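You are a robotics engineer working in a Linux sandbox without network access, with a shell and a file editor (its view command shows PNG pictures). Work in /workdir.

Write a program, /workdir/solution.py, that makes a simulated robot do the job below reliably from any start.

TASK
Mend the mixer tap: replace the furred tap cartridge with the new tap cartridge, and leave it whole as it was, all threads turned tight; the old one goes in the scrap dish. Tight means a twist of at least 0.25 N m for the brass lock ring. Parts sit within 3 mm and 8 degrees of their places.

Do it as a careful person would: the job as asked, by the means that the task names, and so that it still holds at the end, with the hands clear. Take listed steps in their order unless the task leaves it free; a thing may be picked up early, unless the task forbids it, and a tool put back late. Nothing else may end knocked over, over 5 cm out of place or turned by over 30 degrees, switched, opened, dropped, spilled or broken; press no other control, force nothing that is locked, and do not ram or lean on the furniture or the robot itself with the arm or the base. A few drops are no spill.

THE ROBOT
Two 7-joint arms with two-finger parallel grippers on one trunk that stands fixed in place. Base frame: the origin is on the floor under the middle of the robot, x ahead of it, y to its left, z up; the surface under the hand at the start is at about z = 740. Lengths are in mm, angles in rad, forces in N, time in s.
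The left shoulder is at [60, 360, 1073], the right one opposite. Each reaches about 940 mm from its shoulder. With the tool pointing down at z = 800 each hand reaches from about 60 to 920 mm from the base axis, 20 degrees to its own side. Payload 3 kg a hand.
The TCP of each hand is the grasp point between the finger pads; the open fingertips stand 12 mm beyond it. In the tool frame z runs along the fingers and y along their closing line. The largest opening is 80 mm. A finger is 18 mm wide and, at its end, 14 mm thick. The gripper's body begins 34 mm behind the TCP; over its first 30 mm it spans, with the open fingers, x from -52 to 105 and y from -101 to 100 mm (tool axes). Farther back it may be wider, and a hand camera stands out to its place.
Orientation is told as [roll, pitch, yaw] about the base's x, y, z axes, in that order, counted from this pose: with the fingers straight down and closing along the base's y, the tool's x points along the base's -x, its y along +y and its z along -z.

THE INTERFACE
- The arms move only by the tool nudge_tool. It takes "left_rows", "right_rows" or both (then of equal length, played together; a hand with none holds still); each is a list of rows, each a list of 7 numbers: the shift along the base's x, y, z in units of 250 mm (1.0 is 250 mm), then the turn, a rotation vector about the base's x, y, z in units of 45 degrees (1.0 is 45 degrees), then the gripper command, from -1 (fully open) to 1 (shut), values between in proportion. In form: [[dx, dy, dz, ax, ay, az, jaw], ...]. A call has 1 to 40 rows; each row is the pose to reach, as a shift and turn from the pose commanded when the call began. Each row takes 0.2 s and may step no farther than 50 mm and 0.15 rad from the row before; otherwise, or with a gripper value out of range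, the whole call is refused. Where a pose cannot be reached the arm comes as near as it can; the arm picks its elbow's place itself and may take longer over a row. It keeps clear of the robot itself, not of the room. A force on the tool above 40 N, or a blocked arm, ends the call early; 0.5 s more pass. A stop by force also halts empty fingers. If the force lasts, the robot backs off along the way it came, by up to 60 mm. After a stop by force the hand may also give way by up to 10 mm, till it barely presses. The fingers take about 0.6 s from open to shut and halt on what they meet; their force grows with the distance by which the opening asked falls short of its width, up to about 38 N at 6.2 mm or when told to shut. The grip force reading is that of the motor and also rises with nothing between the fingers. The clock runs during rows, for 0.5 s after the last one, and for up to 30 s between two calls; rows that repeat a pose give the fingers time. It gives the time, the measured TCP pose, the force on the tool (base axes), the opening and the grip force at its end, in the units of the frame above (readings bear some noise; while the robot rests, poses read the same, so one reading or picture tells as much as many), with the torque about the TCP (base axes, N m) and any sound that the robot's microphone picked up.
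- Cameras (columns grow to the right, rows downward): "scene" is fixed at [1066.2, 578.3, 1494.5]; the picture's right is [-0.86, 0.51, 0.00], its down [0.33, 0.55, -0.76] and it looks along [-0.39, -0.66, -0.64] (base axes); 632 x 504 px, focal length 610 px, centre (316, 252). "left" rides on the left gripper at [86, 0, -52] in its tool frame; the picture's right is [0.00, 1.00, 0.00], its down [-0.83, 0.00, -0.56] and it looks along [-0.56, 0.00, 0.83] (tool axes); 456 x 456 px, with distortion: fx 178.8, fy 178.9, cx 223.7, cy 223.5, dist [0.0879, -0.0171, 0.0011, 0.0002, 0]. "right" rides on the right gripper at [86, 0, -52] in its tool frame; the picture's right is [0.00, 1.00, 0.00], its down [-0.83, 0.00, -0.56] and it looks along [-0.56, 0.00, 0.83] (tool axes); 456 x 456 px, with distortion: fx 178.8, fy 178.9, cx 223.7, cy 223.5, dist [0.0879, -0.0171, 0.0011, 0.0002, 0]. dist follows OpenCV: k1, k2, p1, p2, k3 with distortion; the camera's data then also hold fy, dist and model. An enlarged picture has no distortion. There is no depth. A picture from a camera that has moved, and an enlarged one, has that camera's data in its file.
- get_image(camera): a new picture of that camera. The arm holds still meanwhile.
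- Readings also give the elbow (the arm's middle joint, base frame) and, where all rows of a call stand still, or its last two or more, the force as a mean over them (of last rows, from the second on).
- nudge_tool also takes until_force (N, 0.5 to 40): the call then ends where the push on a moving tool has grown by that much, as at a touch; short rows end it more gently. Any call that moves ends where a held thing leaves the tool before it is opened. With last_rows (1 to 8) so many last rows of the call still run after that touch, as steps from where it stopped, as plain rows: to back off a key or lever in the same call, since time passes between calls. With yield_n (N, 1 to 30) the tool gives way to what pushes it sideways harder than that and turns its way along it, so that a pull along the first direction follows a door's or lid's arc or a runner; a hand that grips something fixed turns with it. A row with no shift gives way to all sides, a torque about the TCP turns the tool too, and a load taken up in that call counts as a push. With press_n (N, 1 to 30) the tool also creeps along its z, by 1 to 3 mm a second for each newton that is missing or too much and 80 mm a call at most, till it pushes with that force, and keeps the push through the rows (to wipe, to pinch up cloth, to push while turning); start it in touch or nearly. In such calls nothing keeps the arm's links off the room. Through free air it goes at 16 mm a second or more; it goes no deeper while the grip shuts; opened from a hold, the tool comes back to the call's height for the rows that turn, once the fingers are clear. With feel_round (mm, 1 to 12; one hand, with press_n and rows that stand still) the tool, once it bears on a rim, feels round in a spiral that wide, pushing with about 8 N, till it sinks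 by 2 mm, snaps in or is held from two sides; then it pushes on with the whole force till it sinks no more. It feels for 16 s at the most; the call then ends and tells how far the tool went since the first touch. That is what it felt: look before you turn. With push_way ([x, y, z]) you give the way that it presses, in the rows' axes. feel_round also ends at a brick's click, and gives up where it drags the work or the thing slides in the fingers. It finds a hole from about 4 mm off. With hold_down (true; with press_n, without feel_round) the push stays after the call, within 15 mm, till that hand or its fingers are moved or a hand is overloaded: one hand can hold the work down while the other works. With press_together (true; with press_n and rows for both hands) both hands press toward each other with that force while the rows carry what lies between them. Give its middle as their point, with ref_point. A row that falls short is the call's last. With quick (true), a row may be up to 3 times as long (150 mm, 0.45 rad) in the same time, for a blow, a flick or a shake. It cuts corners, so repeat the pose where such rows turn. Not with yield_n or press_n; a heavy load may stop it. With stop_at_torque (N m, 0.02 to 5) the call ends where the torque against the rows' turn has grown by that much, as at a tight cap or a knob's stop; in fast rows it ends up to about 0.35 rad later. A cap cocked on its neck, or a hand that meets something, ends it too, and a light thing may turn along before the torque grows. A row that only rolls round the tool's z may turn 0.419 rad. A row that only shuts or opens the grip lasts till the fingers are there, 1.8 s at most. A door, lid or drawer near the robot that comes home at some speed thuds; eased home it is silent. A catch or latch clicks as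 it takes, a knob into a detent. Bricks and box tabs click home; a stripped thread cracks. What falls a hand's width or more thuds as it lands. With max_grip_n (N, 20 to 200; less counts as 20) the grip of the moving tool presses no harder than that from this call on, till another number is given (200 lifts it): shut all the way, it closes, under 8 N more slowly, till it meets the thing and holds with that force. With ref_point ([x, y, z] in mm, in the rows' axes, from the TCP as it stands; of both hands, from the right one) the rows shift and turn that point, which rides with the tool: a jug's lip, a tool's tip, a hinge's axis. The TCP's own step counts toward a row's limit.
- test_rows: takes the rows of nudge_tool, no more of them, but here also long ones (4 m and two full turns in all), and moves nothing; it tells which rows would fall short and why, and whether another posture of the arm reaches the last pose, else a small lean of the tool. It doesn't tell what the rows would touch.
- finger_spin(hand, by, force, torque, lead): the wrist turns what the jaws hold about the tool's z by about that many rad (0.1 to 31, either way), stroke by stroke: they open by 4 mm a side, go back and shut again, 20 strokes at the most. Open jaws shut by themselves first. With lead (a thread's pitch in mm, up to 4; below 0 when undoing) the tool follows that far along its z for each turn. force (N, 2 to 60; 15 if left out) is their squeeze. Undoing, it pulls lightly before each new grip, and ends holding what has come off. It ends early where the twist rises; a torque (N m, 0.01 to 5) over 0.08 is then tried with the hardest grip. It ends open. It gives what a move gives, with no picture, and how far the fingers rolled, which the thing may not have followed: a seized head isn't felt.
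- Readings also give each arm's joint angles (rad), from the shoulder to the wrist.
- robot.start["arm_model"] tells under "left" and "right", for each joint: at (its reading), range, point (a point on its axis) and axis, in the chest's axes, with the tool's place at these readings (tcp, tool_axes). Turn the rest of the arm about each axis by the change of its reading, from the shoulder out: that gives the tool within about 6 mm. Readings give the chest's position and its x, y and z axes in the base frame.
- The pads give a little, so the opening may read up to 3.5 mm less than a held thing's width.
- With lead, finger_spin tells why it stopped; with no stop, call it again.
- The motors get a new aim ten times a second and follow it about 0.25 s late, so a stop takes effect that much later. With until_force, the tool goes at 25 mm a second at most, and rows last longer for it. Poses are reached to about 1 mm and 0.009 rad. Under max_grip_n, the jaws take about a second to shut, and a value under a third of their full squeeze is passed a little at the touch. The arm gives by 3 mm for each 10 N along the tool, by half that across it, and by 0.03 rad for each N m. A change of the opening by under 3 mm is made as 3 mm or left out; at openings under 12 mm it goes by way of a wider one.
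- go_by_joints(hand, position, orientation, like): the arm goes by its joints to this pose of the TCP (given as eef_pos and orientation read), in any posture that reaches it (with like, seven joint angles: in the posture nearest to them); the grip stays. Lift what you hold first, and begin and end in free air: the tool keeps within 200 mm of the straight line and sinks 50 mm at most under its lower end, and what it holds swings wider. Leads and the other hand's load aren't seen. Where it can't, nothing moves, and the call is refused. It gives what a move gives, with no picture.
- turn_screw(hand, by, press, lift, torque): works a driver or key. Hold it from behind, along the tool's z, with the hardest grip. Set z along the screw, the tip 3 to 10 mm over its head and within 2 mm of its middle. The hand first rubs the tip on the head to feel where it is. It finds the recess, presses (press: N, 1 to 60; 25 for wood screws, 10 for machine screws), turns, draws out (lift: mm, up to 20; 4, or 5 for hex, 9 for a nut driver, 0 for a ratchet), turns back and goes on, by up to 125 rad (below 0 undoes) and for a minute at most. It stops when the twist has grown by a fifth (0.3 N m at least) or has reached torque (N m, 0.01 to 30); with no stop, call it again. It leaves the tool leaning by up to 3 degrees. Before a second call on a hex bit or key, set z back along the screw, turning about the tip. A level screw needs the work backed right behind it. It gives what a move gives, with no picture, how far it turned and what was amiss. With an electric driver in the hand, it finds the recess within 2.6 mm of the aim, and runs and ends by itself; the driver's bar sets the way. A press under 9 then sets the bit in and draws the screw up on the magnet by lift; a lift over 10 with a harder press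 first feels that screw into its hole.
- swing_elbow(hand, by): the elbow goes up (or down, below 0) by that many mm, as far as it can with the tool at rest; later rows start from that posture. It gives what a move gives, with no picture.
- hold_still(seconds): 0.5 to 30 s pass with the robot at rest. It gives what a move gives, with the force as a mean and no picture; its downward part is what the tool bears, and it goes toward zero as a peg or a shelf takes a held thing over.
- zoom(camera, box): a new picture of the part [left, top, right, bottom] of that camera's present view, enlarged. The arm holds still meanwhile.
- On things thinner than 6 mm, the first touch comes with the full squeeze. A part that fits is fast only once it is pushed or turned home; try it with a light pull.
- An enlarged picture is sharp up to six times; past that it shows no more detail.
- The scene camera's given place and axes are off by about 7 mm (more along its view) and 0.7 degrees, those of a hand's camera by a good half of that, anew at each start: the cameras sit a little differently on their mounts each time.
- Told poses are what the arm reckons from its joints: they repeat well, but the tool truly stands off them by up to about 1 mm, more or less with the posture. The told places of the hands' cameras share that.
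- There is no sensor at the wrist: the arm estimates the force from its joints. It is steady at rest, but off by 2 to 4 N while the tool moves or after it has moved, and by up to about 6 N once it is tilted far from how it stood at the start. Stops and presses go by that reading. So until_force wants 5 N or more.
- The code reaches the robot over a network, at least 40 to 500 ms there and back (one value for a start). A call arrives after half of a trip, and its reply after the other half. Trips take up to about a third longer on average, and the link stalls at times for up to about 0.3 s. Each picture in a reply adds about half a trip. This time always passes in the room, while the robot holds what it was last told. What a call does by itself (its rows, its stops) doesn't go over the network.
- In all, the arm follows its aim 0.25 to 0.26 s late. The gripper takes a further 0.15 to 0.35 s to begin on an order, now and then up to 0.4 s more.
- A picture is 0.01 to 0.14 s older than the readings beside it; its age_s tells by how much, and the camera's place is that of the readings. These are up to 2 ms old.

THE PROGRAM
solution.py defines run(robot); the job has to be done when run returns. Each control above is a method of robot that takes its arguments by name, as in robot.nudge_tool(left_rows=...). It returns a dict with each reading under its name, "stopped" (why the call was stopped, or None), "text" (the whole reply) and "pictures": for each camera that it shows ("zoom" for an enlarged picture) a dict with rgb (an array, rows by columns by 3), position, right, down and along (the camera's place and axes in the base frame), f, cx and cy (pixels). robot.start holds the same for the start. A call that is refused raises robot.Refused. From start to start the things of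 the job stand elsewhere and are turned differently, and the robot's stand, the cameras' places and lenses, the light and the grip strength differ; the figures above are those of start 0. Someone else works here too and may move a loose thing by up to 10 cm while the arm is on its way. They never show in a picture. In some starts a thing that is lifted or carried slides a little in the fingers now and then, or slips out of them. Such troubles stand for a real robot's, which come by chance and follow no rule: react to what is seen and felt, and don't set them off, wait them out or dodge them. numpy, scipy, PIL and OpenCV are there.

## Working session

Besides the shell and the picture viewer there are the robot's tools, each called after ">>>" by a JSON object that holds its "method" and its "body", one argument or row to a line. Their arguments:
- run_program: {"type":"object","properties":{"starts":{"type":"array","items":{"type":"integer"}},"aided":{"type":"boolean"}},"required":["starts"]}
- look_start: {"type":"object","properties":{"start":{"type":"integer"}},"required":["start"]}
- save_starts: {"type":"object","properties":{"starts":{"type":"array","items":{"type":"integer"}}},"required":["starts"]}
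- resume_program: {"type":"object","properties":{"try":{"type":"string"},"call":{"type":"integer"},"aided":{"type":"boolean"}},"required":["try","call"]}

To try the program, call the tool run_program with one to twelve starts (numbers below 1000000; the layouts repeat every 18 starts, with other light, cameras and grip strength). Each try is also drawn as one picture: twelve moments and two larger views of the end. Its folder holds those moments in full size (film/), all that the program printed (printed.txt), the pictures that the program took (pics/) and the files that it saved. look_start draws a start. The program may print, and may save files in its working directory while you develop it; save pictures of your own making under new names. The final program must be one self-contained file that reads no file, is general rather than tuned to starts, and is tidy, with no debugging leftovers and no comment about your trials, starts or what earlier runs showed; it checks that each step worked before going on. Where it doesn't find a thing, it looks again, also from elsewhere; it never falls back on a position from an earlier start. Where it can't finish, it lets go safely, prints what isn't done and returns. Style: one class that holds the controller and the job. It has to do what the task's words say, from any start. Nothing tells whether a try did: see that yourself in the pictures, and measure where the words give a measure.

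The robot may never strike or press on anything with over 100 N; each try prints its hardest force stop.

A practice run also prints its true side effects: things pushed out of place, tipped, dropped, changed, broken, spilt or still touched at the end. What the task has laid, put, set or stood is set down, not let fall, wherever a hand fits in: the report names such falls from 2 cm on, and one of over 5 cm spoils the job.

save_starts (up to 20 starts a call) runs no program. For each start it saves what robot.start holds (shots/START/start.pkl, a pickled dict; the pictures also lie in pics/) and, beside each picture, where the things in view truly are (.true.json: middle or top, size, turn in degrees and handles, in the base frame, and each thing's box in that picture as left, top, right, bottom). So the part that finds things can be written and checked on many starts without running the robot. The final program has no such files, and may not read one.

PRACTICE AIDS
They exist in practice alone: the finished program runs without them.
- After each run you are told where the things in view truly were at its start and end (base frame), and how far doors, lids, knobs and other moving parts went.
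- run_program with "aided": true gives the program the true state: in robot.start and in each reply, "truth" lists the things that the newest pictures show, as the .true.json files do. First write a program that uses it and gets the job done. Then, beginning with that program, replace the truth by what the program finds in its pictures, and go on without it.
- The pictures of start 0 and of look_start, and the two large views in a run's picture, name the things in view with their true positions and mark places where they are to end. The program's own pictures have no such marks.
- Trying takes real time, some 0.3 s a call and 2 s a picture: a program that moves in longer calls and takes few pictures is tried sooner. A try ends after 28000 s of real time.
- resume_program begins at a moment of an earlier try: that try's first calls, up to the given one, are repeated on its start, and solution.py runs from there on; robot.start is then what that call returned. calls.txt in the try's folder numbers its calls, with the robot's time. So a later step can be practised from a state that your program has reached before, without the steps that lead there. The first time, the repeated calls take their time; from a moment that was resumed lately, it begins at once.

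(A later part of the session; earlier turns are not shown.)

```bash
cd /workdir && sed -n 1,420p p2.py
```

```text
class TapMender:
    """The controller of both arms and the job that it does."""

    def __init__(self, robot):
        self.robot = robot
        self.now = robot.start
        self.opening = {hand: 80.0 for hand in HANDS}
        self.aim = {hand: (self.tcp(hand), self.turn(hand)) for hand in HANDS}
        self.places = {}
        self.fitted = ["old cartridge", "ring", "dome", "lever"]
        self.held = {hand: None for hand in HANDS}
        self.lens = {hand: robot.start["pictures"][hand] for hand in HANDS}
        self.mount = {hand: self.mount_of(hand) for hand in HANDS}
        self.mount_error = {hand: np.zeros(6) for hand in HANDS}
        model = robot.start["arm_model"]
        chest = np.array(robot.start["chest position"])
        self.shoulder = {hand: chest + model[hand]["point"][0] for hand in HANDS}
        self.roll_sign = {hand: -np.sign(np.dot(model[hand]["axis"][6], model[hand]["tool_axes"][2]))
                          for hand in HANDS}
        self.roll_range = {hand: np.sort(self.roll_sign[hand] * np.array(model[hand]["range"][6]))
                           for hand in HANDS}
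        joints = np.array(model["left"]["point"])
        self.upper_arm = np.linalg.norm(joints[3] - joints[0])
        self.forearm = np.linalg.norm(joints[4] - joints[3])
        to_tcp = np.array(model["left"]["tcp"]) - joints[4]
        self.wrist_length = np.dot(to_tcp, model["left"]["tool_axes"][2])
        self.wrist_offset = np.sqrt(to_tcp @ to_tcp - self.wrist_length ** 2)

    # ------------------------------------------------------------------ readings

    def tcp(self, hand):
        return np.array(self.now[hand + "_eef_pos"], float)

    def turn(self, hand):
        return Rotation.from_euler("xyz", self.now[hand + "_orientation"])

    def width(self, hand):
        return self.now[hand + "_gripper_width"]

    def bearing(self, hand, point):
        """The direction in which the arm has to stretch toward a point."""
        way = point[:2] - self.shoulder[hand][:2]
        return np.arctan2(way[1], way[0])

    def yaw(self, hand):
        """The hand's turn about the vertical, counted on through whole turns by the last joint."""
        rough = self.bearing(hand, self.tcp(hand)) + self.roll_sign[hand] * self.now[hand + "_joint angles"][6]
        return rough + wrap(yaw_of(self.turn(hand)) - rough)

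    def mount_of(self, hand):
        """The place and the axes of a hand's camera in the frame of that hand."""
        view = view_of(self.lens[hand])
        back = self.turn(hand).inv().as_matrix()
        return back @ (view.eye - self.tcp(hand)), back @ view.axes

    # ------------------------------------------------------------------ reach and clearance

    def wrist(self, hand, point, lean=0.0):
        """Where the wrist is with the TCP at a point and the fingers leaning outward."""
        angle = self.bearing(hand, point)
        out = np.array([np.cos(angle), np.sin(angle), 0.0])
        along = out * np.sin(lean) - UP * np.cos(lean)
        return point - self.wrist_length * along - self.wrist_offset * (out * np.cos(lean) + UP * np.sin(lean))

    def slack(self, hand, point, lean=0.0):
        """How much farther the arm could comfortably stretch."""
        stretch = np.linalg.norm(self.wrist(hand, point, lean) - self.shoulder[hand])
        return self.upper_arm + self.forearm - 10.0 - stretch

    def lean(self, hand, point):
        """The least outward lean of the fingers with which the hand reaches a point."""
        for lean in np.arange(0.0, 0.6, 0.01):
            if self.slack(hand, point, lean) >= 0:
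                angle = self.bearing(hand, point)
                return Rotation.from_rotvec(lean * np.array([np.sin(angle), -np.cos(angle), 0.0]))
        raise RuntimeError(f"the {hand} hand cannot reach {np.round(point)}")

    def yaw_range(self, hand, point):
        return self.bearing(hand, point) + self.roll_range[hand] + [0.35, -0.35]

    def usable_yaw(self, hand, point, yaw, period=2 * np.pi):
        """The yaw nearest to straight ahead that equals the given one and that the wrist allows, or None."""
        low, high = self.yaw_range(hand, point)
        options = [option for option in wrap(yaw, period) + period * np.arange(-2, 3) if low <= option <= high]
        return min(options, key=abs) if options else None

    def forearm_clearance(self, hand, point):
        """Distance from the forearm, which bulges toward the robot's middle, to the leaflet's top edge."""
        if "leaflet" not in self.places:
            return np.inf
        shoulder, wrist = self.shoulder[hand], self.wrist(hand, point)
        span = min(np.linalg.norm(wrist - shoulder), self.upper_arm + self.forearm - 1.0)
        along = unit(wrist - shoulder)
        ahead = (span ** 2 + self.upper_arm ** 2 - self.forearm ** 2) / (2 * span)
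        elbow = shoulder + along * ahead + unit(UP - along * along[2]) * np.sqrt(self.upper_arm ** 2 - ahead ** 2)
        inward = unit(np.cross(along, UP)) * np.sign(shoulder[1])
        forearm = np.concatenate([np.linspace(elbow, wrist, 20) + inward * bulge for bulge in (0, 45, 90)])
        points = local(forearm, self.places["leaflet"]) - on_leaflet(0, LEAFLET_LENGTH)
        points[:, 1] = np.maximum(np.abs(points[:, 1]) - LEAFLET_HALF, 0)
        return np.linalg.norm(points, axis=1).min()

    def skyline(self, ignore, margin):
        return height_map({name: place for name, place in self.places.items() if name != ignore}, margin)

    def ground(self, point):
        """The height of the surface on which something would rest at a point."""
        for name, (half_x, half_y, height) in (("dish", (47, 47, 4)), ("tap", (60, 70, 30)), ("mat", (140, 230, 12))):
            if name in self.places and np.all(np.abs(local(point, self.places[name])[:2]) < (half_x, half_y)):
                return self.places[name].foot[2] + height
        return TABLE_Z

    def level_spots(self, hand):
        """The level spots that a hand reaches upright, those near the tap and clear of the leaflet first."""
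        spots = []
        for offset in product(range(-90, 181, 12), range(-480, 481, 12), [0]):
            foot = self.places["tap"].foot + offset
            foot[2] = self.ground(foot)
            point = foot + UP * 13.5
            if foot[2] <= MAT_Z and self.slack(hand, point) > 5 and self.forearm_clearance(hand, point) > 55:
                if all(self.ground(foot + corner) == foot[2] for corner in product((-27, 27), (-27, 27), [0])):
                    spots.append((np.linalg.norm(offset) + 12 * max(90 - self.forearm_clearance(hand, point), 0), foot))
        return [foot for _, foot in sorted(spots, key=lambda spot: spot[0])]

    def free_places(self, hand, name, spots, things):
        """Yields the places among these spots and things where a hand can set a part down and fetch it again."""
        part = PARTS[name]
        near, wide = height_map(things, 8.0), height_map(things, 14.0)
        x0, x1, y0, y1, _, _ = BULK[name][0]
        sole = np.array(list(product(np.linspace(x0, x1, 7), (y0, 0, y1), [0])))
        for foot, yaw in product(spots, (0, np.pi / 2, -np.pi / 2)):
            if (np.all(heights_at(wide, foot + spin(yaw).apply(sole)) <= foot[2] + 1)
                    and self.usable_yaw(hand, foot, yaw) is not None
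                    and hand_fits(near, foot + UP * part.hold, spin(yaw), part.opening)):
                yield Place(foot, spin(yaw))

    def free_place(self, hand, name):
        """The best free place for a part that leaves room for those that still have to come off the tap."""
        spots = self.level_spots(hand)
        others = {other: place for other, place in self.places.items() if other != name}
        for place in self.free_places(hand, name, spots, others):
            things = {**others, name: place}
            for other in self.fitted[:0:-1] if "old cartridge" in self.fitted else []:
                things[other] = next(self.free_places(hand, other, spots, things), None)
                if things[other] is None:
                    break
            else:
                return place
        raise RuntimeError(f"there is no free place for the {name}")

    # ------------------------------------------------------------------ moving

    def nudge(self, hand, shift=(0, 0, 0), turn=(0, 0, 0), pace=40.0, swing=0.14, rest=0, **options):
        """Shifts and turns the hand from its commanded pose; returns whether something stopped it."""
        shift, turn = np.asarray(shift, float), np.asarray(turn, float)
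        count = int(np.clip(np.ceil(max(np.linalg.norm(shift) / pace, np.linalg.norm(turn) / swing)), 1, 40 - rest))
        step = np.r_[shift / 250.0, turn / (np.pi / 4)] / count
        jaw = 1.0 - self.opening[hand] / 40.0
        rows = [(step * min(row, count)).tolist() + [jaw] for row in range(1, count + rest + 1)]
        self.now = self.robot.nudge_tool(**{hand + "_rows": rows}, **options)
        stopped = self.now["stopped"] is not None
        point, attitude = self.aim[hand]
        if not stopped:
            self.aim[hand] = (point + shift, Rotation.from_rotvec(turn) * attitude)
        elif "on the row's line" in self.now["text"] and shift.any() and not turn.any():
            self.aim[hand] = (point + unit(shift) * np.dot(self.tcp(hand) - point, unit(shift)), attitude)
        else:
            self.aim[hand] = (self.tcp(hand), self.turn(hand))
        return stopped

    def jaws(self, hand, opening):
        self.opening[hand] = opening
        self.nudge(hand)

    def is_at_aim(self, hand):
        """Whether the unloaded hand stands where it was sent; if not, its aim is reckoned anew from the readings."""
        point, attitude = self.aim[hand]
        if np.abs(point - self.tcp(hand)).max() < 1.6 and (attitude * self.turn(hand).inv()).magnitude() < 0.025:
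            return True
        self.aim[hand] = (self.tcp(hand), self.turn(hand))
        return False

    def move(self, hand, point, turn):
        """Goes straight through free air to a pose."""
        for _ in range(3):
            start, attitude = self.aim[hand]
            if self.nudge(hand, point - start, (turn * attitude.inv()).as_rotvec()):
                raise RuntimeError(f"the {hand} hand was stopped: {self.now['stopped']}")
            if self.is_at_aim(hand):
                return
        if np.linalg.norm(point - self.tcp(hand)) > 4.0:
            raise RuntimeError(f"the {hand} hand did not get to {np.round(point)}")

    def rise(self, hand, by, pace=25.0):
        """Goes straight up out of a contact into free air."""
        self.nudge(hand, UP * by, pace=pace)
        self.is_at_aim(hand)

    def go(self, hand, point, yaw):
        """As move, with the fingers as nearly straight down as the reach allows."""
        here, now = self.tcp(hand), self.yaw(hand)
        if abs(yaw - now) > 2.8:
            self.go(hand, (here + point) / 2, (now + yaw) / 2)
        self.move(hand, point, self.lean(hand, point) * spin(yaw))

    def gateway(self, hand, point):
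        """The point higher than the leaflet, as near above the given one as an upright hand reaches."""
        gate = np.r_[point[:2], HIGH_Z]
        angle = self.bearing(hand, point)
        return gate + min(self.slack(hand, gate), 0.0) * np.array([np.cos(angle), np.sin(angle), 0.0])

    def travel(self, hand, point, yaw):
        """Goes up, across over everything on the table, and down to a pose."""
        here = self.tcp(hand)
        if np.linalg.norm(point[:2] - here[:2]) > 25.0 or abs(yaw - self.yaw(hand)) > 0.3:
            was_high, ends_high = here[2] > HIGH_Z - 10, point[2] > HIGH_Z - 10
            if here[2] < CARRY_Z - 15:
                self.go(hand, np.r_[here[:2], CARRY_Z], self.yaw(hand))
            if was_high != ends_high:
                self.go(hand, self.gateway(hand, point if was_high else here), yaw if was_high else self.yaw(hand))
            if point[2] < CARRY_Z - 15:
                self.go(hand, np.r_[point[:2], CARRY_Z], yaw)
        self.go(hand, point, yaw)

    def withdraw(self, hand):
        """Takes the hand up and back to its own side, out of the other's way."""
        rest = self.shoulder[hand] * [1, 1.3, 0] + [400.0, 0.0, HIGH_Z + 30.0]
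        if np.linalg.norm(self.tcp(hand) - rest) > 20:
            self.travel(hand, rest, 0.0)

    def take_turn(self, hand):
        """Clears the table for one hand."""
        self.withdraw(HANDS[hand == "left"])
        return hand

    def lower(self, hand, height, expected=None):
        """Lowers the hand to a height or to a touch; an early touch is tried again. Returns whether it touched."""
        expected = height if expected is None else expected
        for attempt in range(4):
            before = self.tcp(hand)[2]
            if not self.nudge(hand, UP * (height - self.aim[hand][0][2]), pace=3.0, until_force=6.0):
                return False
            if self.tcp(hand)[2] < expected + 1.5 or (attempt and before - self.tcp(hand)[2] < 1.5):
                break
        return True

    def roll(self, hand, angle, lead=0.0, swing=0.4, **options):
        """Turns the hand about its own axis, following a thread of the given pitch."""
        axis = self.aim[hand][1].apply(UP)
        return self.nudge(hand, axis * lead * angle / (2 * np.pi), axis * angle, swing=swing, **options)

    # ------------------------------------------------------------------ looking

    def picture(self, hand, point=None, radius=0.0):
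        """A picture from a hand's camera, enlarged to a radius round a point if one is given."""
        lens = self.lens[hand]
        size = len(lens["rgb"])
        middle, half = np.array([size, size]) // 2, size // 2
        if point is not None:
            eye, axes = self.mount[hand]
            x, y, depth = (local(point, Place(self.tcp(hand), self.turn(hand))) - eye) @ axes - self.mount_error[hand][:3]
            ray = np.array([x, y]) / max(depth, 1.0)
            bend = 1 + lens["dist"][0] * min(ray @ ray, 3) + lens["dist"][1] * min(ray @ ray, 3) ** 2
            half = int(np.clip(radius * lens["f"] * bend / max(depth, 1.0), size / 12, half))
            middle = np.clip([lens["cx"], lens["cy"]] + lens["f"] * bend * ray, half, size - half).astype(int)
        return self.robot.zoom(camera=hand, box=np.r_[middle - half, middle + half].tolist())["pictures"]["zoom"]

    def look(self, hand, point=None, radius=0.0):
        return view_of(self.picture(hand, point, radius), self.mount_error[hand])

    def rests(self, name, middle):
        """The places that a thing may have if it rests with its middle over a point."""
        looks = LOOKS[name]
        ground = {"mat": TABLE_Z, "tray": TABLE_Z, "tap": MAT_Z}.get(name) or self.ground(middle)
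        if name == "dish":
            ground = min(ground, MAT_Z)
        foot = np.r_[middle[:2], ground]
        yaws = np.arange(-looks.period / 2, looks.period / 2 + 1e-6, 12.0 / looks.radius)
        places = [Place(foot, spin(yaw)) for yaw in yaws]
        if "cartridge" in name:
            for yaw, roll in product(np.arange(-np.pi, np.pi, 0.3), (-0.7, 0.0, 0.7)):
                turn = Rotation.from_euler("zyz", [roll, np.pi / 2, yaw])
                places.append(Place(foot + UP * 12.4 - turn.apply(UP * 22.0), turn))
        return places

    def recognise(self, hand, name, middle, reach):
        """Looks closely for a thing within a reach of a point; returns its place or None."""
        looks = LOOKS[name]
        view = self.look(hand, np.r_[middle[:2], self.ground(middle) + looks.height], 1.2 * looks.radius + reach)
        score, place = match(view, [(SHAPES[name], 0)], self.rests(name, middle), reach, looks.period > 0)
        self.note('recognise', hand, name, score, place, view)
        return place if score > looks.score else None

    def spot(self, hand, name):
        """Looks for a thing from where the hand is, by its colour first; returns its place or None."""
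        looks, view = LOOKS[name], self.look(hand)
        middles = [on_level(view, pixel, MAT_Z + looks.height) for pixel, _ in patches(view, looks.colour)]
        for middle in [middle for middle in middles if self.may_lie_at(name, middle)][:4]:
            place = self.recognise(hand, name, middle, 15.0 + 0.3 * looks.radius)
            if place is not None:
                return place
        return None

    def may_lie_at(self, name, point):
        """Whether a point is on the part of the table where a thing is worth looking for."""
        if name in ("mat", "tray"):
            return np.all(np.abs(point[:2] - [700, 0]) < [350, 750])
        x, y, _ = local(point, self.places["mat"])
        return -165 < x < 300 and abs(y) < 520

    def lookouts(self, hand):
        """Points from which the hand's camera oversees the table."""
        side = np.sign(self.shoulder[hand][1])
        return [np.array([x, side * y, HIGH_Z + 20]) for x, y in ((560, 0), (560, 220), (690, 130), (520, -170), (690, 330))]

    def search(self, hand, name):
        """Finds a thing, from here or else from one lookout after another, and notes its place."""
        self.places.pop(name, None)
        for lookout in [None] + self.lookouts(hand):
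            if lookout is not None:
                self.travel(hand, lookout, 0.0)
            place = self.spot(hand, name)
            if place is not None:
                self.places[name] = place
                return place
        raise RuntimeError(f"the {name} is nowhere to be seen")

    def survey(self, hand):
        """Notes the places of the things on the table, seen from over the rear edge of the mat."""
        self.travel(hand, self.places["mat"].foot * [1, 1, 0] + [-160, 0, HIGH_Z + 20], 0.0)
        guesses = [Place(self.places["mat"].foot - [165, 0, 0], spin(yaw)) for yaw in np.arange(-0.3, 0.31, 0.05)]
        view = self.look(hand)
        score, leaflet = match(view, [(SHAPES["leaflet"], 0)], guesses, 110.0)
        self.note('leaflet', hand, 'leaflet', score, leaflet, view)
        self.places["leaflet"] = leaflet
        for name in ("mat", "dish", "new cartridge"):
            self.search(hand, name)
        self.withdraw(hand)
        tray = self.spot(hand, "tray")
        if tray is not None:
            self.places["tray"] = tray

    def on_axis(self, height):
        return np.r_[self.places["tap"].foot[:2], height]

    def calibrate(self, hand):
        """Works out how a hand's camera truly sits, from views of the lever's dots from two sides and two heights."""
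        about = -2.6 * np.sign(self.shoulder[hand][1])
        for _ in range(3):
            self.over_block(hand, DOT_Z + 130, 0.0)
            top = self.on_axis(DOT_Z)
            lean = self.lean(hand, top + UP * 130)
            pictures = []
            for distance, yaw in ((130, 0.0), (130, about), (42, about), (42, 0.0)):
                if abs(yaw - self.yaw(hand)) > 1:
                    self.roll(hand, yaw - self.yaw(hand))
                else:
                    self.move(hand, top + lean.apply(UP) * distance, lean * spin(yaw))
                pictures.append(self.picture(hand, top, 36.0))
            dots = [lever_dots(view_of(picture), DOT_Z) for picture in pictures]
            if all(pair is not None for pair in dots):
                misfit, error, place = fit_mount(pictures, dots, top)
                self.note('calibrate', hand, 'tap', misfit, place, error)
                if misfit < 3.0:
                    self.mount_error[hand], self.places["tap"] = error, place
                    return
        raise RuntimeError(f"the {hand} camera could not be set by the lever's dots")

    def over_block(self, hand, height, yaw):
        """Goes over the tap, wherever it stands by now, and fixes its place by the block."""
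        for _ in range(4):
            before = self.places["tap"]
            point = self.on_axis(height)
            self.travel(hand, point, yaw)
            view = self.look(hand, before.foot + UP * 30, 120.0)
            score, place = match(view, [(SHAPES["tap"], 0)], [before], 25.0)
            self.note('block', hand, 'tap', score, place, view)
            if score < LOOKS["tap"].score:
                place = self.search(hand, "tap")
            turned = wrap(yaw_of(place.turn * before.turn.inv()), np.pi)
            self.places["tap"] = Place(place.foot, spin(turned) * before.turn)
            if np.linalg.norm(self.tcp(hand) - self.on_axis(height)) < 15.0:
                return
        raise RuntimeError("the tap does not stay in its place")

    def stack(self, names):
        """The model of the tap's top with these parts on it."""
        return [(SHAPES["seat"], 0.0)] + [(SHAPES[name], PARTS[name].seat - MAT_Z) for name in names]

    def over_tap(self, hand, yaw):
        """Goes over the tap and fixes its axis by the rims at its top; returns the close view."""
        self.over_block(hand, CARRY_Z, yaw)
        top = max([875.0] + [PARTS[name].seat + min(PARTS[name].height, 35) for name in self.fitted])
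        view = self.look(hand, self.on_axis(top - 5), 40.0)
        score, place = match(view, self.stack(self.fitted), [self.places["tap"]], 4.0, free_yaw=False)
        self.note('top', hand, 'tap', score, place, view)
        if score > 0.1:
            self.places["tap"] = place
        return view

    def height_over_seat(self, hand, name):
        """How far above its seat the topmost part is seen on the tap, or None if it isn't there."""
        below = [other for other in self.fitted if other != name]
        self.over_block(hand, CARRY_Z, self.usable_yaw(hand, self.on_axis(0), yaw_of(self.places["tap"].turn)))
        view = self.look(hand, self.on_axis(PARTS[name].seat + min(PARTS[name].height, 35)), 45.0)
        fits = []
        for lift in [None] + list(np.arange(-1.5, 30, 1.5)):
            model = self.stack(below) + ([] if lift is None else [(SHAPES[name], PARTS[name].seat - MAT_Z + lift)])
            fits.append((settle(view, edge_maps(view, 1.5), model, self.places["tap"], 1.0, False)[0], lift))
        self.note('height', hand, name, max(fit[0] for fit in fits), fits, view)
        return max(fits, key=lambda fit: fit[0])[1]

    def shift_in_hand(self, hand, name, yaw):
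        """How a held part has moved in the fingers: along the hand's x, along its axis, and its tilt."""
        frame = Place(self.tcp(hand), self.turn(hand) * Rotation.from_euler("x", np.pi / 2))
        view = self.look(hand, self.tcp(hand) - UP * (15 if "cartridge" in name else 3), 40.0)
        view = view._replace(eye=local(view.eye, frame), axes=frame.turn.inv().as_matrix() @ view.axes)
        upright = Rotation.from_euler("x", -np.pi / 2)
        gripped = Place(upright.apply(-UP * PARTS[name].hold), upright * spin(yaw))
```

```bash
cd /workdir && sed -n 420,900p p2.py; cat dev.py; cat lv.sh mk.sh
```

```text
        gripped = Place(upright.apply(-UP * PARTS[name].hold), upright * spin(yaw))
        score, place = match(view, [(SHAPES[name], 0)], [gripped], 12.0)
        x, z, _ = place.foot + place.turn.apply(UP * PARTS[name].hold)
        self.note('hand', hand, name, score, (x, z, yaw_of(place.turn * gripped.turn.inv()), place), view)

    # ------------------------------------------------------------------ handling

    def holds(self, hand, name):
        widths = [PARTS[name].width] + ([7.5] if "cartridge" in name else [])
        return self.opening[hand] == 0 and min(abs(self.width(hand) - width) for width in widths) < 2.5

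    def check_hold(self, hand, name):
        if not self.holds(hand, name):
            raise RuntimeError(f"the {name} is not in the grip (width {self.width(hand)})")

    def grip(self, hand, name):
        self.jaws(hand, 0.0)
        self.check_hold(hand, name)

    def let_go(self, hand, name):
        self.jaws(hand, PARTS[name].opening)
        self.held[hand] = None

    def close_in(self, hand, name, point, turn):
        """Brings the open fingers down round a part and grips it."""
        self.move(hand, point + UP * 22, turn)
        if self.lower(hand, point[2]) and self.tcp(hand)[2] > point[2] + 3:
            raise RuntimeError(f"the fingers met something at the {name}")
        self.grip(hand, name)

    def set_down(self, hand, name, place, yaw):
        point = place.foot + UP * PARTS[name].hold
        self.travel(hand, point + UP * 30, yaw)
        self.check_hold(hand, name)
        self.shift_in_hand(hand, name, 0.0)
        if not self.lower(hand, point[2] - 6, point[2]):
            raise RuntimeError(f"the {name} found no ground")
        self.places[name] = Place(np.r_[self.tcp(hand)[:2], place.foot[2]], place.turn)
        self.let_go(hand, name)
        self.rise(hand, 50)

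    def park(self, hand, name):
        place = self.free_place(hand, name)
        self.set_down(hand, name, place, self.usable_yaw(hand, place.foot, yaw_of(place.turn)))

    def grip_yaw(self, hand, name, place):
        """The yaw at which the hand best fits round a part that stands at a place."""
        part, own = PARTS[name], yaw_of(place.turn)
        point = place.foot + UP * part.hold
        offsets = [0.0, 0.25, -0.25, 0.5, -0.5] + ([] if name == "lever" else [0.8, -0.8, 1.2, -1.2, np.pi / 2])
        for margin in (8.0, 3.0):
            skyline = self.skyline(name, margin)
            for offset in offsets:
                yaws = [self.usable_yaw(hand, point, own + offset + half) for half in (0, np.pi)]
                yaws = [yaw for yaw in yaws if yaw is not None and hand_fits(skyline, point, spin(yaw), part.opening)]
                if yaws:
                    return min(yaws, key=abs)
        raise RuntimeError(f"there is no room for the hand at the {name}")

    def fetch(self, hand, name):
        """Picks a part up from the table; returns the hand's yaw relative to the part's."""
        part = PARTS[name]
        self.opening[hand] = part.opening
        for _ in range(5):
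            place = self.places[name]
            yaw = self.grip_yaw(hand, name, place)
            self.travel(hand, place.foot + UP * (part.height + 45), yaw)
            seen = self.recognise(hand, name, place.foot, 12.0) or self.search(hand, name)
            self.places[name] = seen = seen if LOOKS[name].period else Place(seen.foot, place.turn)
            if (np.linalg.norm(seen.foot[:2] - self.tcp(hand)[:2]) < 8.0
                    and abs(wrap(self.grip_yaw(hand, name, seen) - yaw)) < 0.3):
                break
        else:
            raise RuntimeError(f"the {name} does not stay in its place")
        self.close_in(hand, name, seen.foot + UP * part.hold, spin(self.grip_yaw(hand, name, seen)))
        self.held[hand] = name
        del self.places[name]
        offset = self.yaw(hand) - yaw_of(seen.turn)
        self.rise(hand, 40, pace=15.0)
        self.check_hold(hand, name)
        self.shift_in_hand(hand, name, -offset)
        return offset

    # ------------------------------------------------------------------ taking the tap apart

    def reach_for(self, hand, name, yaw):
        """Grips a part that sits on the tap."""
        part = PARTS[name]
        self.opening[hand] = part.opening
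        self.over_tap(hand, yaw)
        point = self.on_axis(part.seat + part.hold)
        self.close_in(hand, name, point, self.lean(hand, point + UP * 45) * spin(yaw))

    def lift_off(self, hand, name):
        """Pulls a gripped part up and off the tap."""
        part = PARTS[name]
        self.nudge(hand, UP * 12, pace=1.5, rest=2)
        if self.now[hand + "_ft_force"][2] < -12:
            self.nudge(hand, UP * -12, pace=1.5)
            raise RuntimeError(f"the tap rises with the {name}")
        clear = 885.0 if "cartridge" in name else 917.0
        self.nudge(hand, UP * (clear + part.hold - self.aim[hand][0][2]), pace=5.0)
        self.check_hold(hand, name)
        self.fitted.remove(name)
        self.held[hand] = name

    def pull_off(self, hand, name):
        self.reach_for(hand, name, self.usable_yaw(hand, self.on_axis(0), yaw_of(self.places["tap"].turn)))
        self.lift_off(hand, name)

    def unscrew_ring(self, hand):
        part = PARTS["ring"]
        low, high = self.yaw_range(hand, self.on_axis(0))
        stroke, turned = min(high - low, 4.8), 0.0
        self.reach_for(hand, "ring", low)
        while turned < 40.0:
            self.roll(hand, 0.6, THREAD_PITCH, swing=0.1)
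            self.roll(hand, stroke - 0.6, THREAD_PITCH, swing=0.3)
            turned += stroke
            if turned > 15.0:
                before = self.tcp(hand)[2]
                if not self.nudge(hand, UP * 5, pace=1.0, until_force=6.0):
                    return self.lift_off(hand, "ring")
                self.nudge(hand, UP * (before - self.tcp(hand)[2]))
            self.jaws(hand, 54.0)
            self.roll(hand, -stroke)
            risen = THREAD_PITCH * min(turned / (2 * np.pi), 3.0)
            self.move(hand, self.on_axis(part.seat + part.hold + risen), spin(low))
            self.grip(hand, "ring")
        raise RuntimeError("the lock ring does not come off")

    def scrap(self, hand):
        """Stands the held old cartridge in the dish."""
        name = "old cartridge"
        part = PARTS[name]
        for _ in range(3):
            self.travel(hand, np.r_[self.places["dish"].foot[:2], CARRY_Z], 0.0)
            dish = self.recognise(hand, "dish", self.places["dish"].foot, 20.0) or self.search(hand, "dish")
            self.places["dish"] = dish
            if np.linalg.norm(dish.foot[:2] - self.tcp(hand)[:2]) < 25.0:
                break
        foot, skyline = dish.foot + UP * 4, self.skyline("dish", 10.0)
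        for yaw in (0.0, 0.8, -0.8, np.pi / 2, -np.pi / 2):
            if hand_fits(skyline, foot + UP * part.hold, spin(yaw), part.opening):
                return self.set_down(hand, name, Place(foot, spin(yaw)), yaw)
        raise RuntimeError("there is no room for the hand at the dish")

    # ------------------------------------------------------------------ building it up

    def bring(self, hand, name, yaw, height, offset=0.0):
        """Carries a held part over the tap and lines its foot up with the axis at a height."""
        self.over_tap(hand, yaw)
        self.check_hold(hand, name)
        self.shift_in_hand(hand, name, -offset)
        lean = self.lean(hand, self.on_axis(height + PARTS[name].hold))
        self.move(hand, self.on_axis(height) + lean.apply(UP) * PARTS[name].hold, lean * spin(yaw))

    def seat(self, hand, height):
        """Lowers a held part to its rest; where it bears on a rim, feels for the way in."""
        self.lower(hand, height - 4, height)
        if self.tcp(hand)[2] > height + 4.0:
            self.nudge(hand, rest=2, press_n=10.0, feel_round=3.0)

    def press_home(self, hand, name):
        """Presses on a part's top with the fingertips, and feels whether it then stands at its proper height."""
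        part = PARTS[name]
        top = part.seat + part.height + 12.0
        self.opening[hand] = 23.0 if name == "dome" else 0.0
        self.go(hand, self.on_axis(top + 14), self.yaw(hand))
        self.nudge(hand, UP * -45, pace=4.0, until_force=32.0)
        height = self.tcp(hand)[2] - top
        print(name, "pressed", round(height, 1), "snap" in self.now["text"], end=" | ")
        self.rise(hand, 45)
        if abs(height) > 2.0:
            raise RuntimeError(f"the {name} stands {height:.1f} mm off its seat")

    def fit_cartridge(self, hand):
        name = "new cartridge"
        part = PARTS[name]
        offset = self.fetch(hand, name)
        yaw = self.usable_yaw(hand, self.on_axis(0), yaw_of(self.places["tap"].turn) + offset, np.pi)
        self.bring(hand, name, yaw, 887.0, offset)
        self.seat(hand, 866 + part.hold)
        if self.tcp(hand)[2] > 860 + part.hold:
            self.nudge(hand, self.on_axis(860 + part.hold) - self.aim[hand][0], pace=2.0, until_force=12.0)
        self.seat(hand, part.seat + part.hold)
        self.let_go(hand, name)
        self.fitted.append(name)
        self.rise(hand, 45)
        self.height_over_seat(hand, name)

    def screw_ring_on(self, hand):
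        part = PARTS["ring"]
        self.fetch(hand, "ring")
        low, high = self.yaw_range(hand, self.on_axis(0))
        stroke, turned = min(high - low, 4.8), 0.0
        self.bring(hand, "ring", high, 917.0)
        self.seat(hand, part.seat + part.hold + 3 * THREAD_PITCH)
        self.held[hand] = None
        self.fitted.append("ring")
        while turned < 40.0:
            start = self.yaw(hand)
            stopped = self.roll(hand, -stroke, THREAD_PITCH, swing=0.25 if turned < 12 else 0.12, stop_at_torque=0.35)
            turned += start - self.yaw(hand)
            for _ in range(8 if stopped else 0):
                if self.now[hand + "_torque"][2] > 0.6:
                    break
                self.roll(hand, -0.08, THREAD_PITCH, rest=2)
            twist = self.now[hand + "_torque"][2]
            self.jaws(hand, 54.0)
            self.nudge(hand, rest=2)
            twist -= self.now[hand + "_torque"][2]
            if stopped: print("turned", round(turned, 2), "twist", round(twist, 2), end=" | ")
            if twist > 0.36:
                self.rise(hand, 60)
                self.height_over_seat(hand, "ring")
                return
            self.roll(hand, high - self.yaw(hand))
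            risen = THREAD_PITCH * max(3.0 - turned / (2 * np.pi), 0.0)
            self.move(hand, self.on_axis(part.seat + part.hold + risen), spin(high))
            self.grip(hand, "ring")
        raise RuntimeError("the lock ring does not get tight")

    def press_on(self, hand, name):
        part = PARTS[name]
        offset = self.fetch(hand, name)
        yaw = self.usable_yaw(hand, self.on_axis(0), yaw_of(self.places["tap"].turn) + (offset if name == "lever" else 0.0))
        self.bring(hand, name, yaw, 917.0, offset)
        self.seat(hand, part.seat + part.hold + 1)
        self.let_go(hand, name)
        self.fitted.append(name)
        self.rise(hand, 40)
        self.press_home(hand, name)
        self.height_over_seat(hand, name)

    # ------------------------------------------------------------------ the job

    def mend(self):
        hand = self.take_turn("right")
        self.travel(hand, self.lookouts(hand)[0], 0.0)
        self.search(hand, "mat")
        self.search(hand, "tap")
        self.calibrate(hand)
        self.survey(hand)
        self.calibrate(self.take_turn("left"))
        main = self.take_turn("left" if self.slack("left", self.on_axis(932.0)) >= 0 else "right")
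        for name in ("lever", "dome"):
            self.pull_off(main, name)
            self.park(main, name)
        self.unscrew_ring(main)
        self.park(main, "ring")
        self.pull_off(self.take_turn("left"), "old cartridge")
        self.scrap("left")
        self.fit_cartridge(self.take_turn("right"))
        self.screw_ring_on(self.take_turn(main))
        self.press_on(main, "dome")
        self.press_on(main, "lever")
        self.withdraw(main)


import json, traceback, pickle
NAMES={'lever':'tap lever','dome':'chrome dome','ring':'brass lock ring','old cartridge':'furred tap cartridge','new cartridge':'new tap cartridge','dish':'scrap dish','tap':'mixer tap body','leaflet':'mixer tap leaflet','tray':'ironing tray'}
class Proxy:
    def __init__(s,r):
        s.r=r;s.start=r.start;s.Refused=r.Refused;s.n=0;s.log=open('log.txt','w');s.truth={};s.fresh={};s.take(r.start);s.meta=[];s.last=r.start
    def take(s,rep):
        t=rep.get('truth')
        if isinstance(t,dict): t=t['things']
        if t is not None and rep.get('pictures'): s.fresh={x['name']:x for x in t}
        for x in t or []: s.truth[x['name']]=x
        return t
    def __getattr__(s,name):
        def f(**kw):
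            rep=getattr(s.r,name)(**kw);s.n+=1;t=s.take(rep)
            st='/'.join(fr.name for fr in traceback.extract_stack()[:-1] if fr.name not in('run','mend','<module>','nudge','picture','look','attempt') and 'solution' in fr.filename)
            if name=='nudge_tool':
                s.last=rep
                h='left' if 'left_rows' in kw else 'right';r=np.array(kw[h+'_rows'][-1])
                ex=[t[:170] for t in rep['text'].split('\n') if not t.startswith(('left_','right_','chest','time','right joints','left joints'))]
                print(s.n,rep['time'],st,h[0],len(kw[h+'_rows']),(r[:3]*250).round(1).tolist(),round(r[5]*np.pi/4,2),{k:v for k,v in kw.items() if 'rows' not in k} or '','->',rep[h+'_eef_pos'],rep[h+'_orientation'],'F',rep[h+'_ft_force'],'Tz',rep[h+'_torque'][2],'w',rep[h+'_gripper_width'],'g',rep[h+'_grip_force'],'el',rep[h+'_elbow'][2],ex or '',file=s.log,flush=True)
                for e in ex:
                    if 'leant' in e or 'thud' in e or 'crack' in e or 'left the' in e or 'knock' in e: print('!!',s.n,st,e[:70],end=' | ')
            else:
                print(s.n,st,name,kw,file=s.log,flush=True)
                if name in('zoom','get_image'):
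                    s.meta.append(dict(n=s.n,st=st,kw=kw,tag=None,now={k:v for k,v in s.last.items() if k.startswith(('left_','right_'))},truth=t))
                    if t: print('      ',[(x['name'][:7],x.get('centre',x.get('top')),x.get('yaw'),x.get('tilt')) for x in t if x['name'] in NAMES.values()],file=s.log,flush=True)
            return rep
        return f
def true_place(t,name):
    c=np.array(t['centre'],float);c[2]=t['foot_top_z'][0];y=np.radians(t['yaw']-90)
    c-=spin(y).apply([{'lever':26.5,'tap':27.4,'leaflet':-96.5}.get(name,0),0,0])
    return c,y+(np.pi/2 if name=='tray' else 0)
class Dev(TapMender):
    def note(s,kind,hand,name,score,res,view):
        r=s.robot;t=r.fresh.get(NAMES.get(name)) or r.truth.get(NAMES.get(name));old='' if NAMES.get(name) in r.fresh else ' (old truth)'
        m=r.meta[-1];m['tag']=kind+' '+name;m['fix']=s.mount_error[hand].tolist();m['score']=float(score);m['fitted']=list(s.fitted)
        line=f'{r.n} NOTE {kind} {name} {score:.2f} ';bad=False
        if kind=='height':
            best=max(res,key=lambda f:f[0]);line+=f'lift {best[1]} none {res[0][0]:.2f} '+' '.join(f'{f[0]*100:.0f}' for f in res[1:])
            if t: line+=f" true {t['foot_top_z'][0]-PARTS[name].seat}{old}"
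            bad=best[1] is None or best[1]>1.6
        elif kind=='hand':
            line+=f'x {res[0]:.1f} z {res[1]:.1f} tilt {np.degrees(res[2]):.1f}'
            if t:
                c,y=true_place(t,name);d=s.turn(hand).inv().apply(c+UP*PARTS[name].hold-s.tcp(hand));line+=f" true {d.round(1)} tilt {t['tilt']}{old}"
                bad=abs(d[0])>2 or abs(d[2])>2.5 or t['tilt']>3
            bad=bad or abs(res[0])>1.5 or abs(res[1])>2.5
        else:
            m['place']=[res.foot.tolist(),res.turn.as_rotvec().tolist()]
            line+=f'{res.foot.round(1)} yaw {np.degrees(yaw_of(res.turn)):.1f} up {res.turn.apply(UP)[2]:.1f}'
            if t:
                c,y=true_place(t,name);e=(res.foot-c)[:2];ey=np.degrees(wrap(yaw_of(res.turn)-y,2*np.pi if name=='lever' else np.pi/2 if name=='dish' else np.pi)) if name not in('dome','ring') else 0
                line+=f' err {e.round(1)} {ey:.1f}{old}';bad=abs(e).max()>(2.2 if kind in('top','calibrate') else 10) or abs(ey)>6
            if kind=='calibrate': line+=f' fix {view[:3].round(1)}'
        print(line,file=r.log,flush=True)
        if bad: print(line[:150],end=' | ')
def run(robot):
    r=Proxy(robot);m=Dev(r)
    try: m.mend()
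    except Exception as e:
        print('FAIL',repr(e),r.n);traceback.print_exc(file=r.log);r.log.flush();r.get_image(camera='scene')
    json.dump(r.meta,open('meta.json','w'))
    print('time',m.now['time'],'calls',r.n)
#!/bin/bash
# lv.sh run from to
grep -v '^      ' runs/$1/log.txt | awk -v a=$2 -v b=$3 '$1>=a && $1<=b' | grep -v -E 'zoom|get_image' | sed -E -e 's/^([0-9]+) [0-9.]+ ([a-z_]+\/)*([a-z_]+\/[a-z_]+) /\1 \3 /' -e 's/stopped in row ([0-9]+) \([a-z]+ hand\): /STOP\1 /' -e "s/the force on the tool changed by as much.*/touch/" -e 's/, /,/g' | cut -c1-${4:-230}
#!/bin/bash
cat p1.py p2.py dev.py > solution.py && python3 -m py_compile solution.py && python3 -m pyflakes solution.py 2>/dev/null; true
```

>>> {"method": "run_program", "body": {
  "starts": [0,12],
  "aided": true
}}

```text
start 0: the program ran to its end; ended at 210 s after 123 calls; force stops 0; side effects: mixer old is still touched; picture: runs/019_start0/film.png
truly, at the start (base frame, mm): new tap cartridge middle [690.0, -108.0, 783.0], turned 7.0 degrees; chrome dome middle [774.0, 40.0, 877.0], turned 90.0 degrees; tap lever middle [801.0, 40.0, 910.0], turned 90.0 degrees; mixer scrap top [739.0, 205.0, 756.0], turned 90.0 degrees; mixer tap leaflet middle [548.0, 66.0, 873.0], turned 87.0 degrees; teal t-shirt middle [693.0, -428.0, 776.0], its own corners (two of the hem, then the upper outer ends) [[689.0, -349.0, 745.0], [697.0, -421.0, 745.0], [595.0, -477.0, 745.0], [770.0, -373.0, 745.0]], the middle of its top edge [670.0, -512.0, 749.0], 21% lying open
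truly, at the end (base frame, mm): new tap cartridge middle [690.0, -108.0, 783.0], turned 7.0 degrees; chrome dome middle [696.0, 473.0, 753.0], turned 90.0 degrees; tap lever middle [795.0, 460.0, 756.0], turned 89.0 degrees; furred tap cartridge middle [774.0, 40.0, 886.0], turned 90.0 degrees; mixer scrap top [739.0, 205.0, 756.0], turned 90.0 degrees; mixer tap body middle [801.0, 40.0, 813.0], turned 90.0 degrees; tap mending board middle [809.0, 40.0, 746.0], turned 90.0 degrees; scrap dish middle [739.0, 205.0, 763.0], turned 90.0 degrees; mixer tap leaflet middle [548.0, 66.0, 873.0], turned 87.0 degrees; toothbrush parts board middle [594.0, -110.0, 589.0], turned 90.0 degrees; teal t-shirt middle [693.0, -428.0, 776.0], its own corners (two of the hem, then the upper outer ends) [[689.0, -349.0, 745.0], [697.0, -421.0, 745.0], [595.0, -477.0, 745.0], [770.0, -373.0, 745.0]], the middle of its top edge [670.0, -512.0, 749.0], 21% lying open; ironing tray middle [684.0, -425.0, 755.0], turned 180.0 degrees
54 NOTE hand lever 0.21 x 1.6 z -0.3 tilt -0.3 true [0.6 0.4 0.2] tilt 0 | 70 NOTE hand dome 0.17 x 6.6 z -3.4 tilt 2.4 true [ 0.2  0.6 -1.4] tilt 0 | FAIL RuntimeError('the tap rises with the old cartridge') 122
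time 209.7 calls 123

start 12: the program ran to its end; ended at 199 s after 128 calls; force stops 0; side effects: mixer old is still touched; picture: runs/019_start12/film.png
truly, at the start (base frame, mm): new tap cartridge middle [683.0, -282.0, 783.0], turned -44.0 degrees; chrome dome middle [774.0, -60.0, 877.0], turned 90.0 degrees; tap lever middle [801.0, -60.0, 910.0], turned 90.0 degrees; mixer scrap top [739.0, 105.0, 756.0], turned 90.0 degrees; mixer tap leaflet middle [554.0, -25.0, 873.0], turned 90.0 degrees; scrap dish middle [739.0, 105.0, 763.0], turned 90.0 degrees; mixer tap body middle [802.0, -60.0, 813.0], turned 90.0 degrees
truly, at the end (base frame, mm): new tap cartridge middle [683.0, -282.0, 783.0], turned -44.0 degrees; brass lock ring middle [767.0, -168.0, 760.0], turned 2.0 degrees; chrome dome middle [791.0, -360.0, 753.0], turned 0.0 degrees; tap lever middle [806.0, -228.0, 768.0], turned 90.0 degrees; furred tap cartridge middle [773.0, -60.0, 886.0], turned 90.0 degrees; mixer scrap top [739.0, 105.0, 756.0], turned 90.0 degrees; mixer tap body middle [801.0, -60.0, 813.0], turned 90.0 degrees; tap mending board middle [809.0, -60.0, 746.0], turned 90.0 degrees; scrap dish middle [739.0, 105.0, 763.0], turned 90.0 degrees; mixer tap leaflet middle [554.0, -25.0, 873.0], turned 90.0 degrees; toothbrush parts board middle [594.0, -210.0, 589.0], turned 90.0 degrees; teal t-shirt middle [693.0, -528.0, 776.0], its own corners (two of the hem, then the upper outer ends) [[689.0, -449.0, 745.0], [697.0, -521.0, 745.0], [595.0, -577.0, 745.0], [770.0, -473.0, 745.0]], the middle of its top edge [670.0, -612.0, 749.0], 21% lying open; ironing tray middle [684.0, -525.0, 755.0], turned 180.0 degrees
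73 NOTE hand dome 0.19 x 3.8 z -1.9 tilt 2.0 true [ 0.6 -0.3 -0.8] tilt 0 | FAIL RuntimeError('the tap rises with the old cartridge') 127
time 198.5 calls 128
```

```bash
cd /workdir && grep NOTE runs/019_start0/log.txt | cut -c1-200; ./lv.sh 019_start0 108 124; grep -n -A12 "def lift_off\|def pull_off\|def take_cartridge\|old" aided.py | sed -n 1,80p
```

```text
5 NOTE recognise mat 0.44 [806.2  43.  740. ] yaw -0.1 up 1.0
7 NOTE recognise tap 0.45 [774.4  43.5 752. ] yaw -0.0 up 1.0 err [-0.2  3.5] -0.0
10 NOTE block tap 0.41 [773.6  43.8 752. ] yaw -0.2 up 1.0 err [-1.   3.8] -0.2
19 NOTE calibrate tap 0.94 [774.6  40.  752. ] yaw -0.0 up 1.0 err [0. 0.] -0.0 fix [-2.1  2.9 -0.1]
22 NOTE leaflet leaflet 0.11 [647.   62.7 740. ] yaw -2.9 up 1.0 err [2.6 1.7] 0.1
24 NOTE recognise mat 0.51 [807.2  38.1 740. ] yaw -0.2 up 1.0
26 NOTE recognise dish 0.42 [740.1 203.8 752. ] yaw -0.3 up 1.0 err [ 1.1 -1.2] -0.3
28 NOTE recognise new cartridge 0.37 [ 690.3 -108.5  752. ] yaw 98.1 up 1.0 err [ 0.3 -0.5] 1.1
31 NOTE recognise tray 0.33 [ 684.2 -429.3  740. ] yaw -0.0 up 1.0 err [ 0.2 -4.3] -0.0
34 NOTE block tap 0.32 [772.6  37.8 752. ] yaw 0.1 up 1.0 err [-2.  -2.2] 0.1
42 NOTE calibrate tap 0.57 [773.7  40.5 752. ] yaw 0.6 up 1.0 err [-0.9  0.5] 0.6 fix [ 2.6 -0.2  1.7]
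44 NOTE block tap 0.38 [774.5  40.6 752. ] yaw 0.2 up 1.0 err [-0.1  0.6] 0.2
45 NOTE top tap 0.26 [774.1  40.2 752. ] yaw 0.2 up 1.0 err [-0.5  0.2] 0.2
54 NOTE hand lever 0.21 x 1.6 z -0.3 tilt -0.3 true [0.6 0.4 0.2] tilt 0
60 NOTE block tap 0.40 [773.9  40.9 752. ] yaw 0.2 up 1.0 err [-0.7  0.9] 0.2
61 NOTE top tap 0.25 [774.   40.6 752. ] yaw 0.2 up 1.0 err [-0.6  0.6] 0.2
70 NOTE hand dome 0.17 x 6.6 z -3.4 tilt 2.4 true [ 0.2  0.6 -1.4] tilt 0
77 NOTE block tap 0.25 [771.9  41.7 752. ] yaw 0.5 up 1.0 err [-1.7  1.7] 0.5
78 NOTE top tap 0.29 [773.6  40.4 752. ] yaw 0.5 up 1.0 err [-0.   0.4] 0.5
110 NOTE hand ring 0.38 x 1.1 z -1.3 tilt 0.1 true [-0.5 -0.2 -0.6] tilt 1
116 NOTE block tap 0.38 [774.   41.2 752. ] yaw 0.3 up 1.0 err [0.4 1.2] 0.3
117 NOTE top tap 0.31 [773.4  41.  752. ] yaw 0.3 up 1.0 err [-0.2  1. ] 0.3
108 go/move l 12 [-5.7,479.8,0.0] 0.49  -> [768.1,519.7,964.1] [0.007,0.005,1.569] F [0.2,0.8,-1.1] Tz 0.05 w 40.0 g 37.6 el 1265.9 
109 go/move l 5 [0.0,0.0,-181.5] -0.0  -> [767.8,520.5,783.1] [0.005,0.003,1.569] F [-0.5,-0.3,0.8] Tz -0.07 w 40.0 g 38.1 el 1189.0 
110 NOTE hand ring 0.38 x 1.1 z -1.3 tilt 0.1 true [-0.5 -0.2 -0.6] tilt 1
111 set_down/lower l 12 [-0.0,-0.0,-36.0] 0.0 {'until_force': 6.0} -> [768.5,520.3,753.8] [0.005,0.003,1.569] F [0.7,1.0,1.0] Tz 0.04 w 40.0 g 37.9 el 1169.0 ["STOP12 touch
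112 let_go/jaws l 1 [0.0,0.0,0.0] 0.0  -> [767.6,521.0,753.9] [0.007,0.004,1.569] F [1.1,1.2,0.7] Tz 0.02 w 56.0 g 0.1 el 1169.8 
113 set_down/rise l 2 [0.0,0.0,50.0] 0.0  -> [767.3,520.5,803.3] [0.007,0.004,1.569] F [0.4,0.8,-1.1] Tz 0.06 w 56.0 g 0.0 el 1201.0 
114 go/move l 5 [-0.3,0.1,161.2] -0.0  -> [767.7,520.5,964.5] [0.007,0.004,1.569] F [0.2,1.9,-1.3] Tz 0.0 w 42.0 g 0.1 el 1267.0 
115 go/move l 13 [6.3,-480.1,0.0] -1.56  -> [773.4,40.2,964.6] [0.007,0.0,0.005] F [0.4,0.3,0.4] Tz -0.03 w 42.0 g 0.2 el 1197.0 
116 NOTE block tap 0.38 [774.   41.2 752. ] yaw 0.3 up 1.0 err [0.4 1.2] 0.3
117 NOTE top tap 0.31 [773.4  41.  752. ] yaw 0.3 up 1.0 err [-0.2  1. ] 0.3
118 close_in/move l 2 [-0.2,0.5,-50.0] 0.0  -> [773.6,40.7,915.2] [0.007,0.0,0.007] F [0.8,0.1,-0.7] Tz 0.0 w 42.0 g 0.1 el 1184.8 
119 close_in/lower l 8 [-0.0,-0.0,-22.0] 0.0 {'until_force': 6.0} -> [773.3,40.6,893.0] [0.007,0.0,0.007] F [0.3,-0.3,0.8] Tz 0.09 w 42.0 g 0.0 el 1177.8 
120 grip/jaws l 1 [0.0,0.0,0.0] 0.0  -> [773.3,40.5,893.0] [0.007,0.0,0.007] F [0.2,-0.5,1.2] Tz 0.06 w 16.8 g 38.3 el 1177.8 
121 pull_off/lift_off l 10 [0.0,0.0,12.0] 0.0  -> [773.3,40.7,899.2] [0.007,0.002,0.007] F [0.5,-0.5,-15.7] Tz 0.02 w 16.5 g 38.2 el 1181.1 
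122 pull_off/lift_off l 8 [-0.0,-0.0,-12.0] 0.0  -> [773.3,40.7,899.2] [0.007,-0.002,0.007] F [-6.8,2.9,3.2] Tz 0.02 w 16.5 g 38.0 el 1181.1 
3:NAMES={'lever':'tap lever','dome':'chrome dome','ring':'brass lock ring','old cartridge':'furred tap cartridge','new cartridge':'new tap cartridge','dish':'scrap dish','tap':'mixer tap body'}
4-class Proxy:
5-    def __init__(s,r):
6-        s.r=r;s.start=r.start;s.Refused=r.Refused;s.n=0;s.log=open('log.txt','w');s.truth={};s.note(r.start);s.meta=[];s.last=r.start
7-    def note(s,rep):
8-        t=rep.get('truth')
9-        if isinstance(t,dict): t=t['things']
10-        for x in t or []: s.truth[x['name']]=x
11-    def __getattr__(s,name):
12-        def f(**kw):
13-            rep=getattr(s.r,name)(**kw);s.n+=1;s.note(rep)
14-            st='/'.join(fr.name for fr in traceback.extract_stack()[:-1] if fr.name not in('run','mend','<module>','nudge') and 'solution' in fr.filename)
15-            if name=='nudge_tool':
--
99:            d=(c-s.tcp(h))[:2];hz=s.tcp(h)[2]-t['foot_top_z'][0]-PARTS[name].hold
100-            if abs(d).max()>1.5 or abs(hz)>2 or t['tilt']>2: print(tag,name,d.round(1),round(hz,1),'tilt',t['tilt'],'w',s.width(h),'call',s.robot.n,end=' | ')
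101-            print('      ',tag,name,(c-s.tcp(h))[:2].round(1),round(s.tcp(h)[2]-t['foot_top_z'][0],1),'tilt',t['tilt'],'w',s.width(h),file=s.robot.log)
102-def run(robot):
103-    r=Proxy(robot);m=Aided(r)
104-    try: m.mend()
105-    except RuntimeError as e:
106-        print('FAIL',e,r.n);traceback.print_exc(file=r.log);r.log.flush();r.get_image(camera='scene')
107-    print('time',m.now['time'],'calls',r.n)
```

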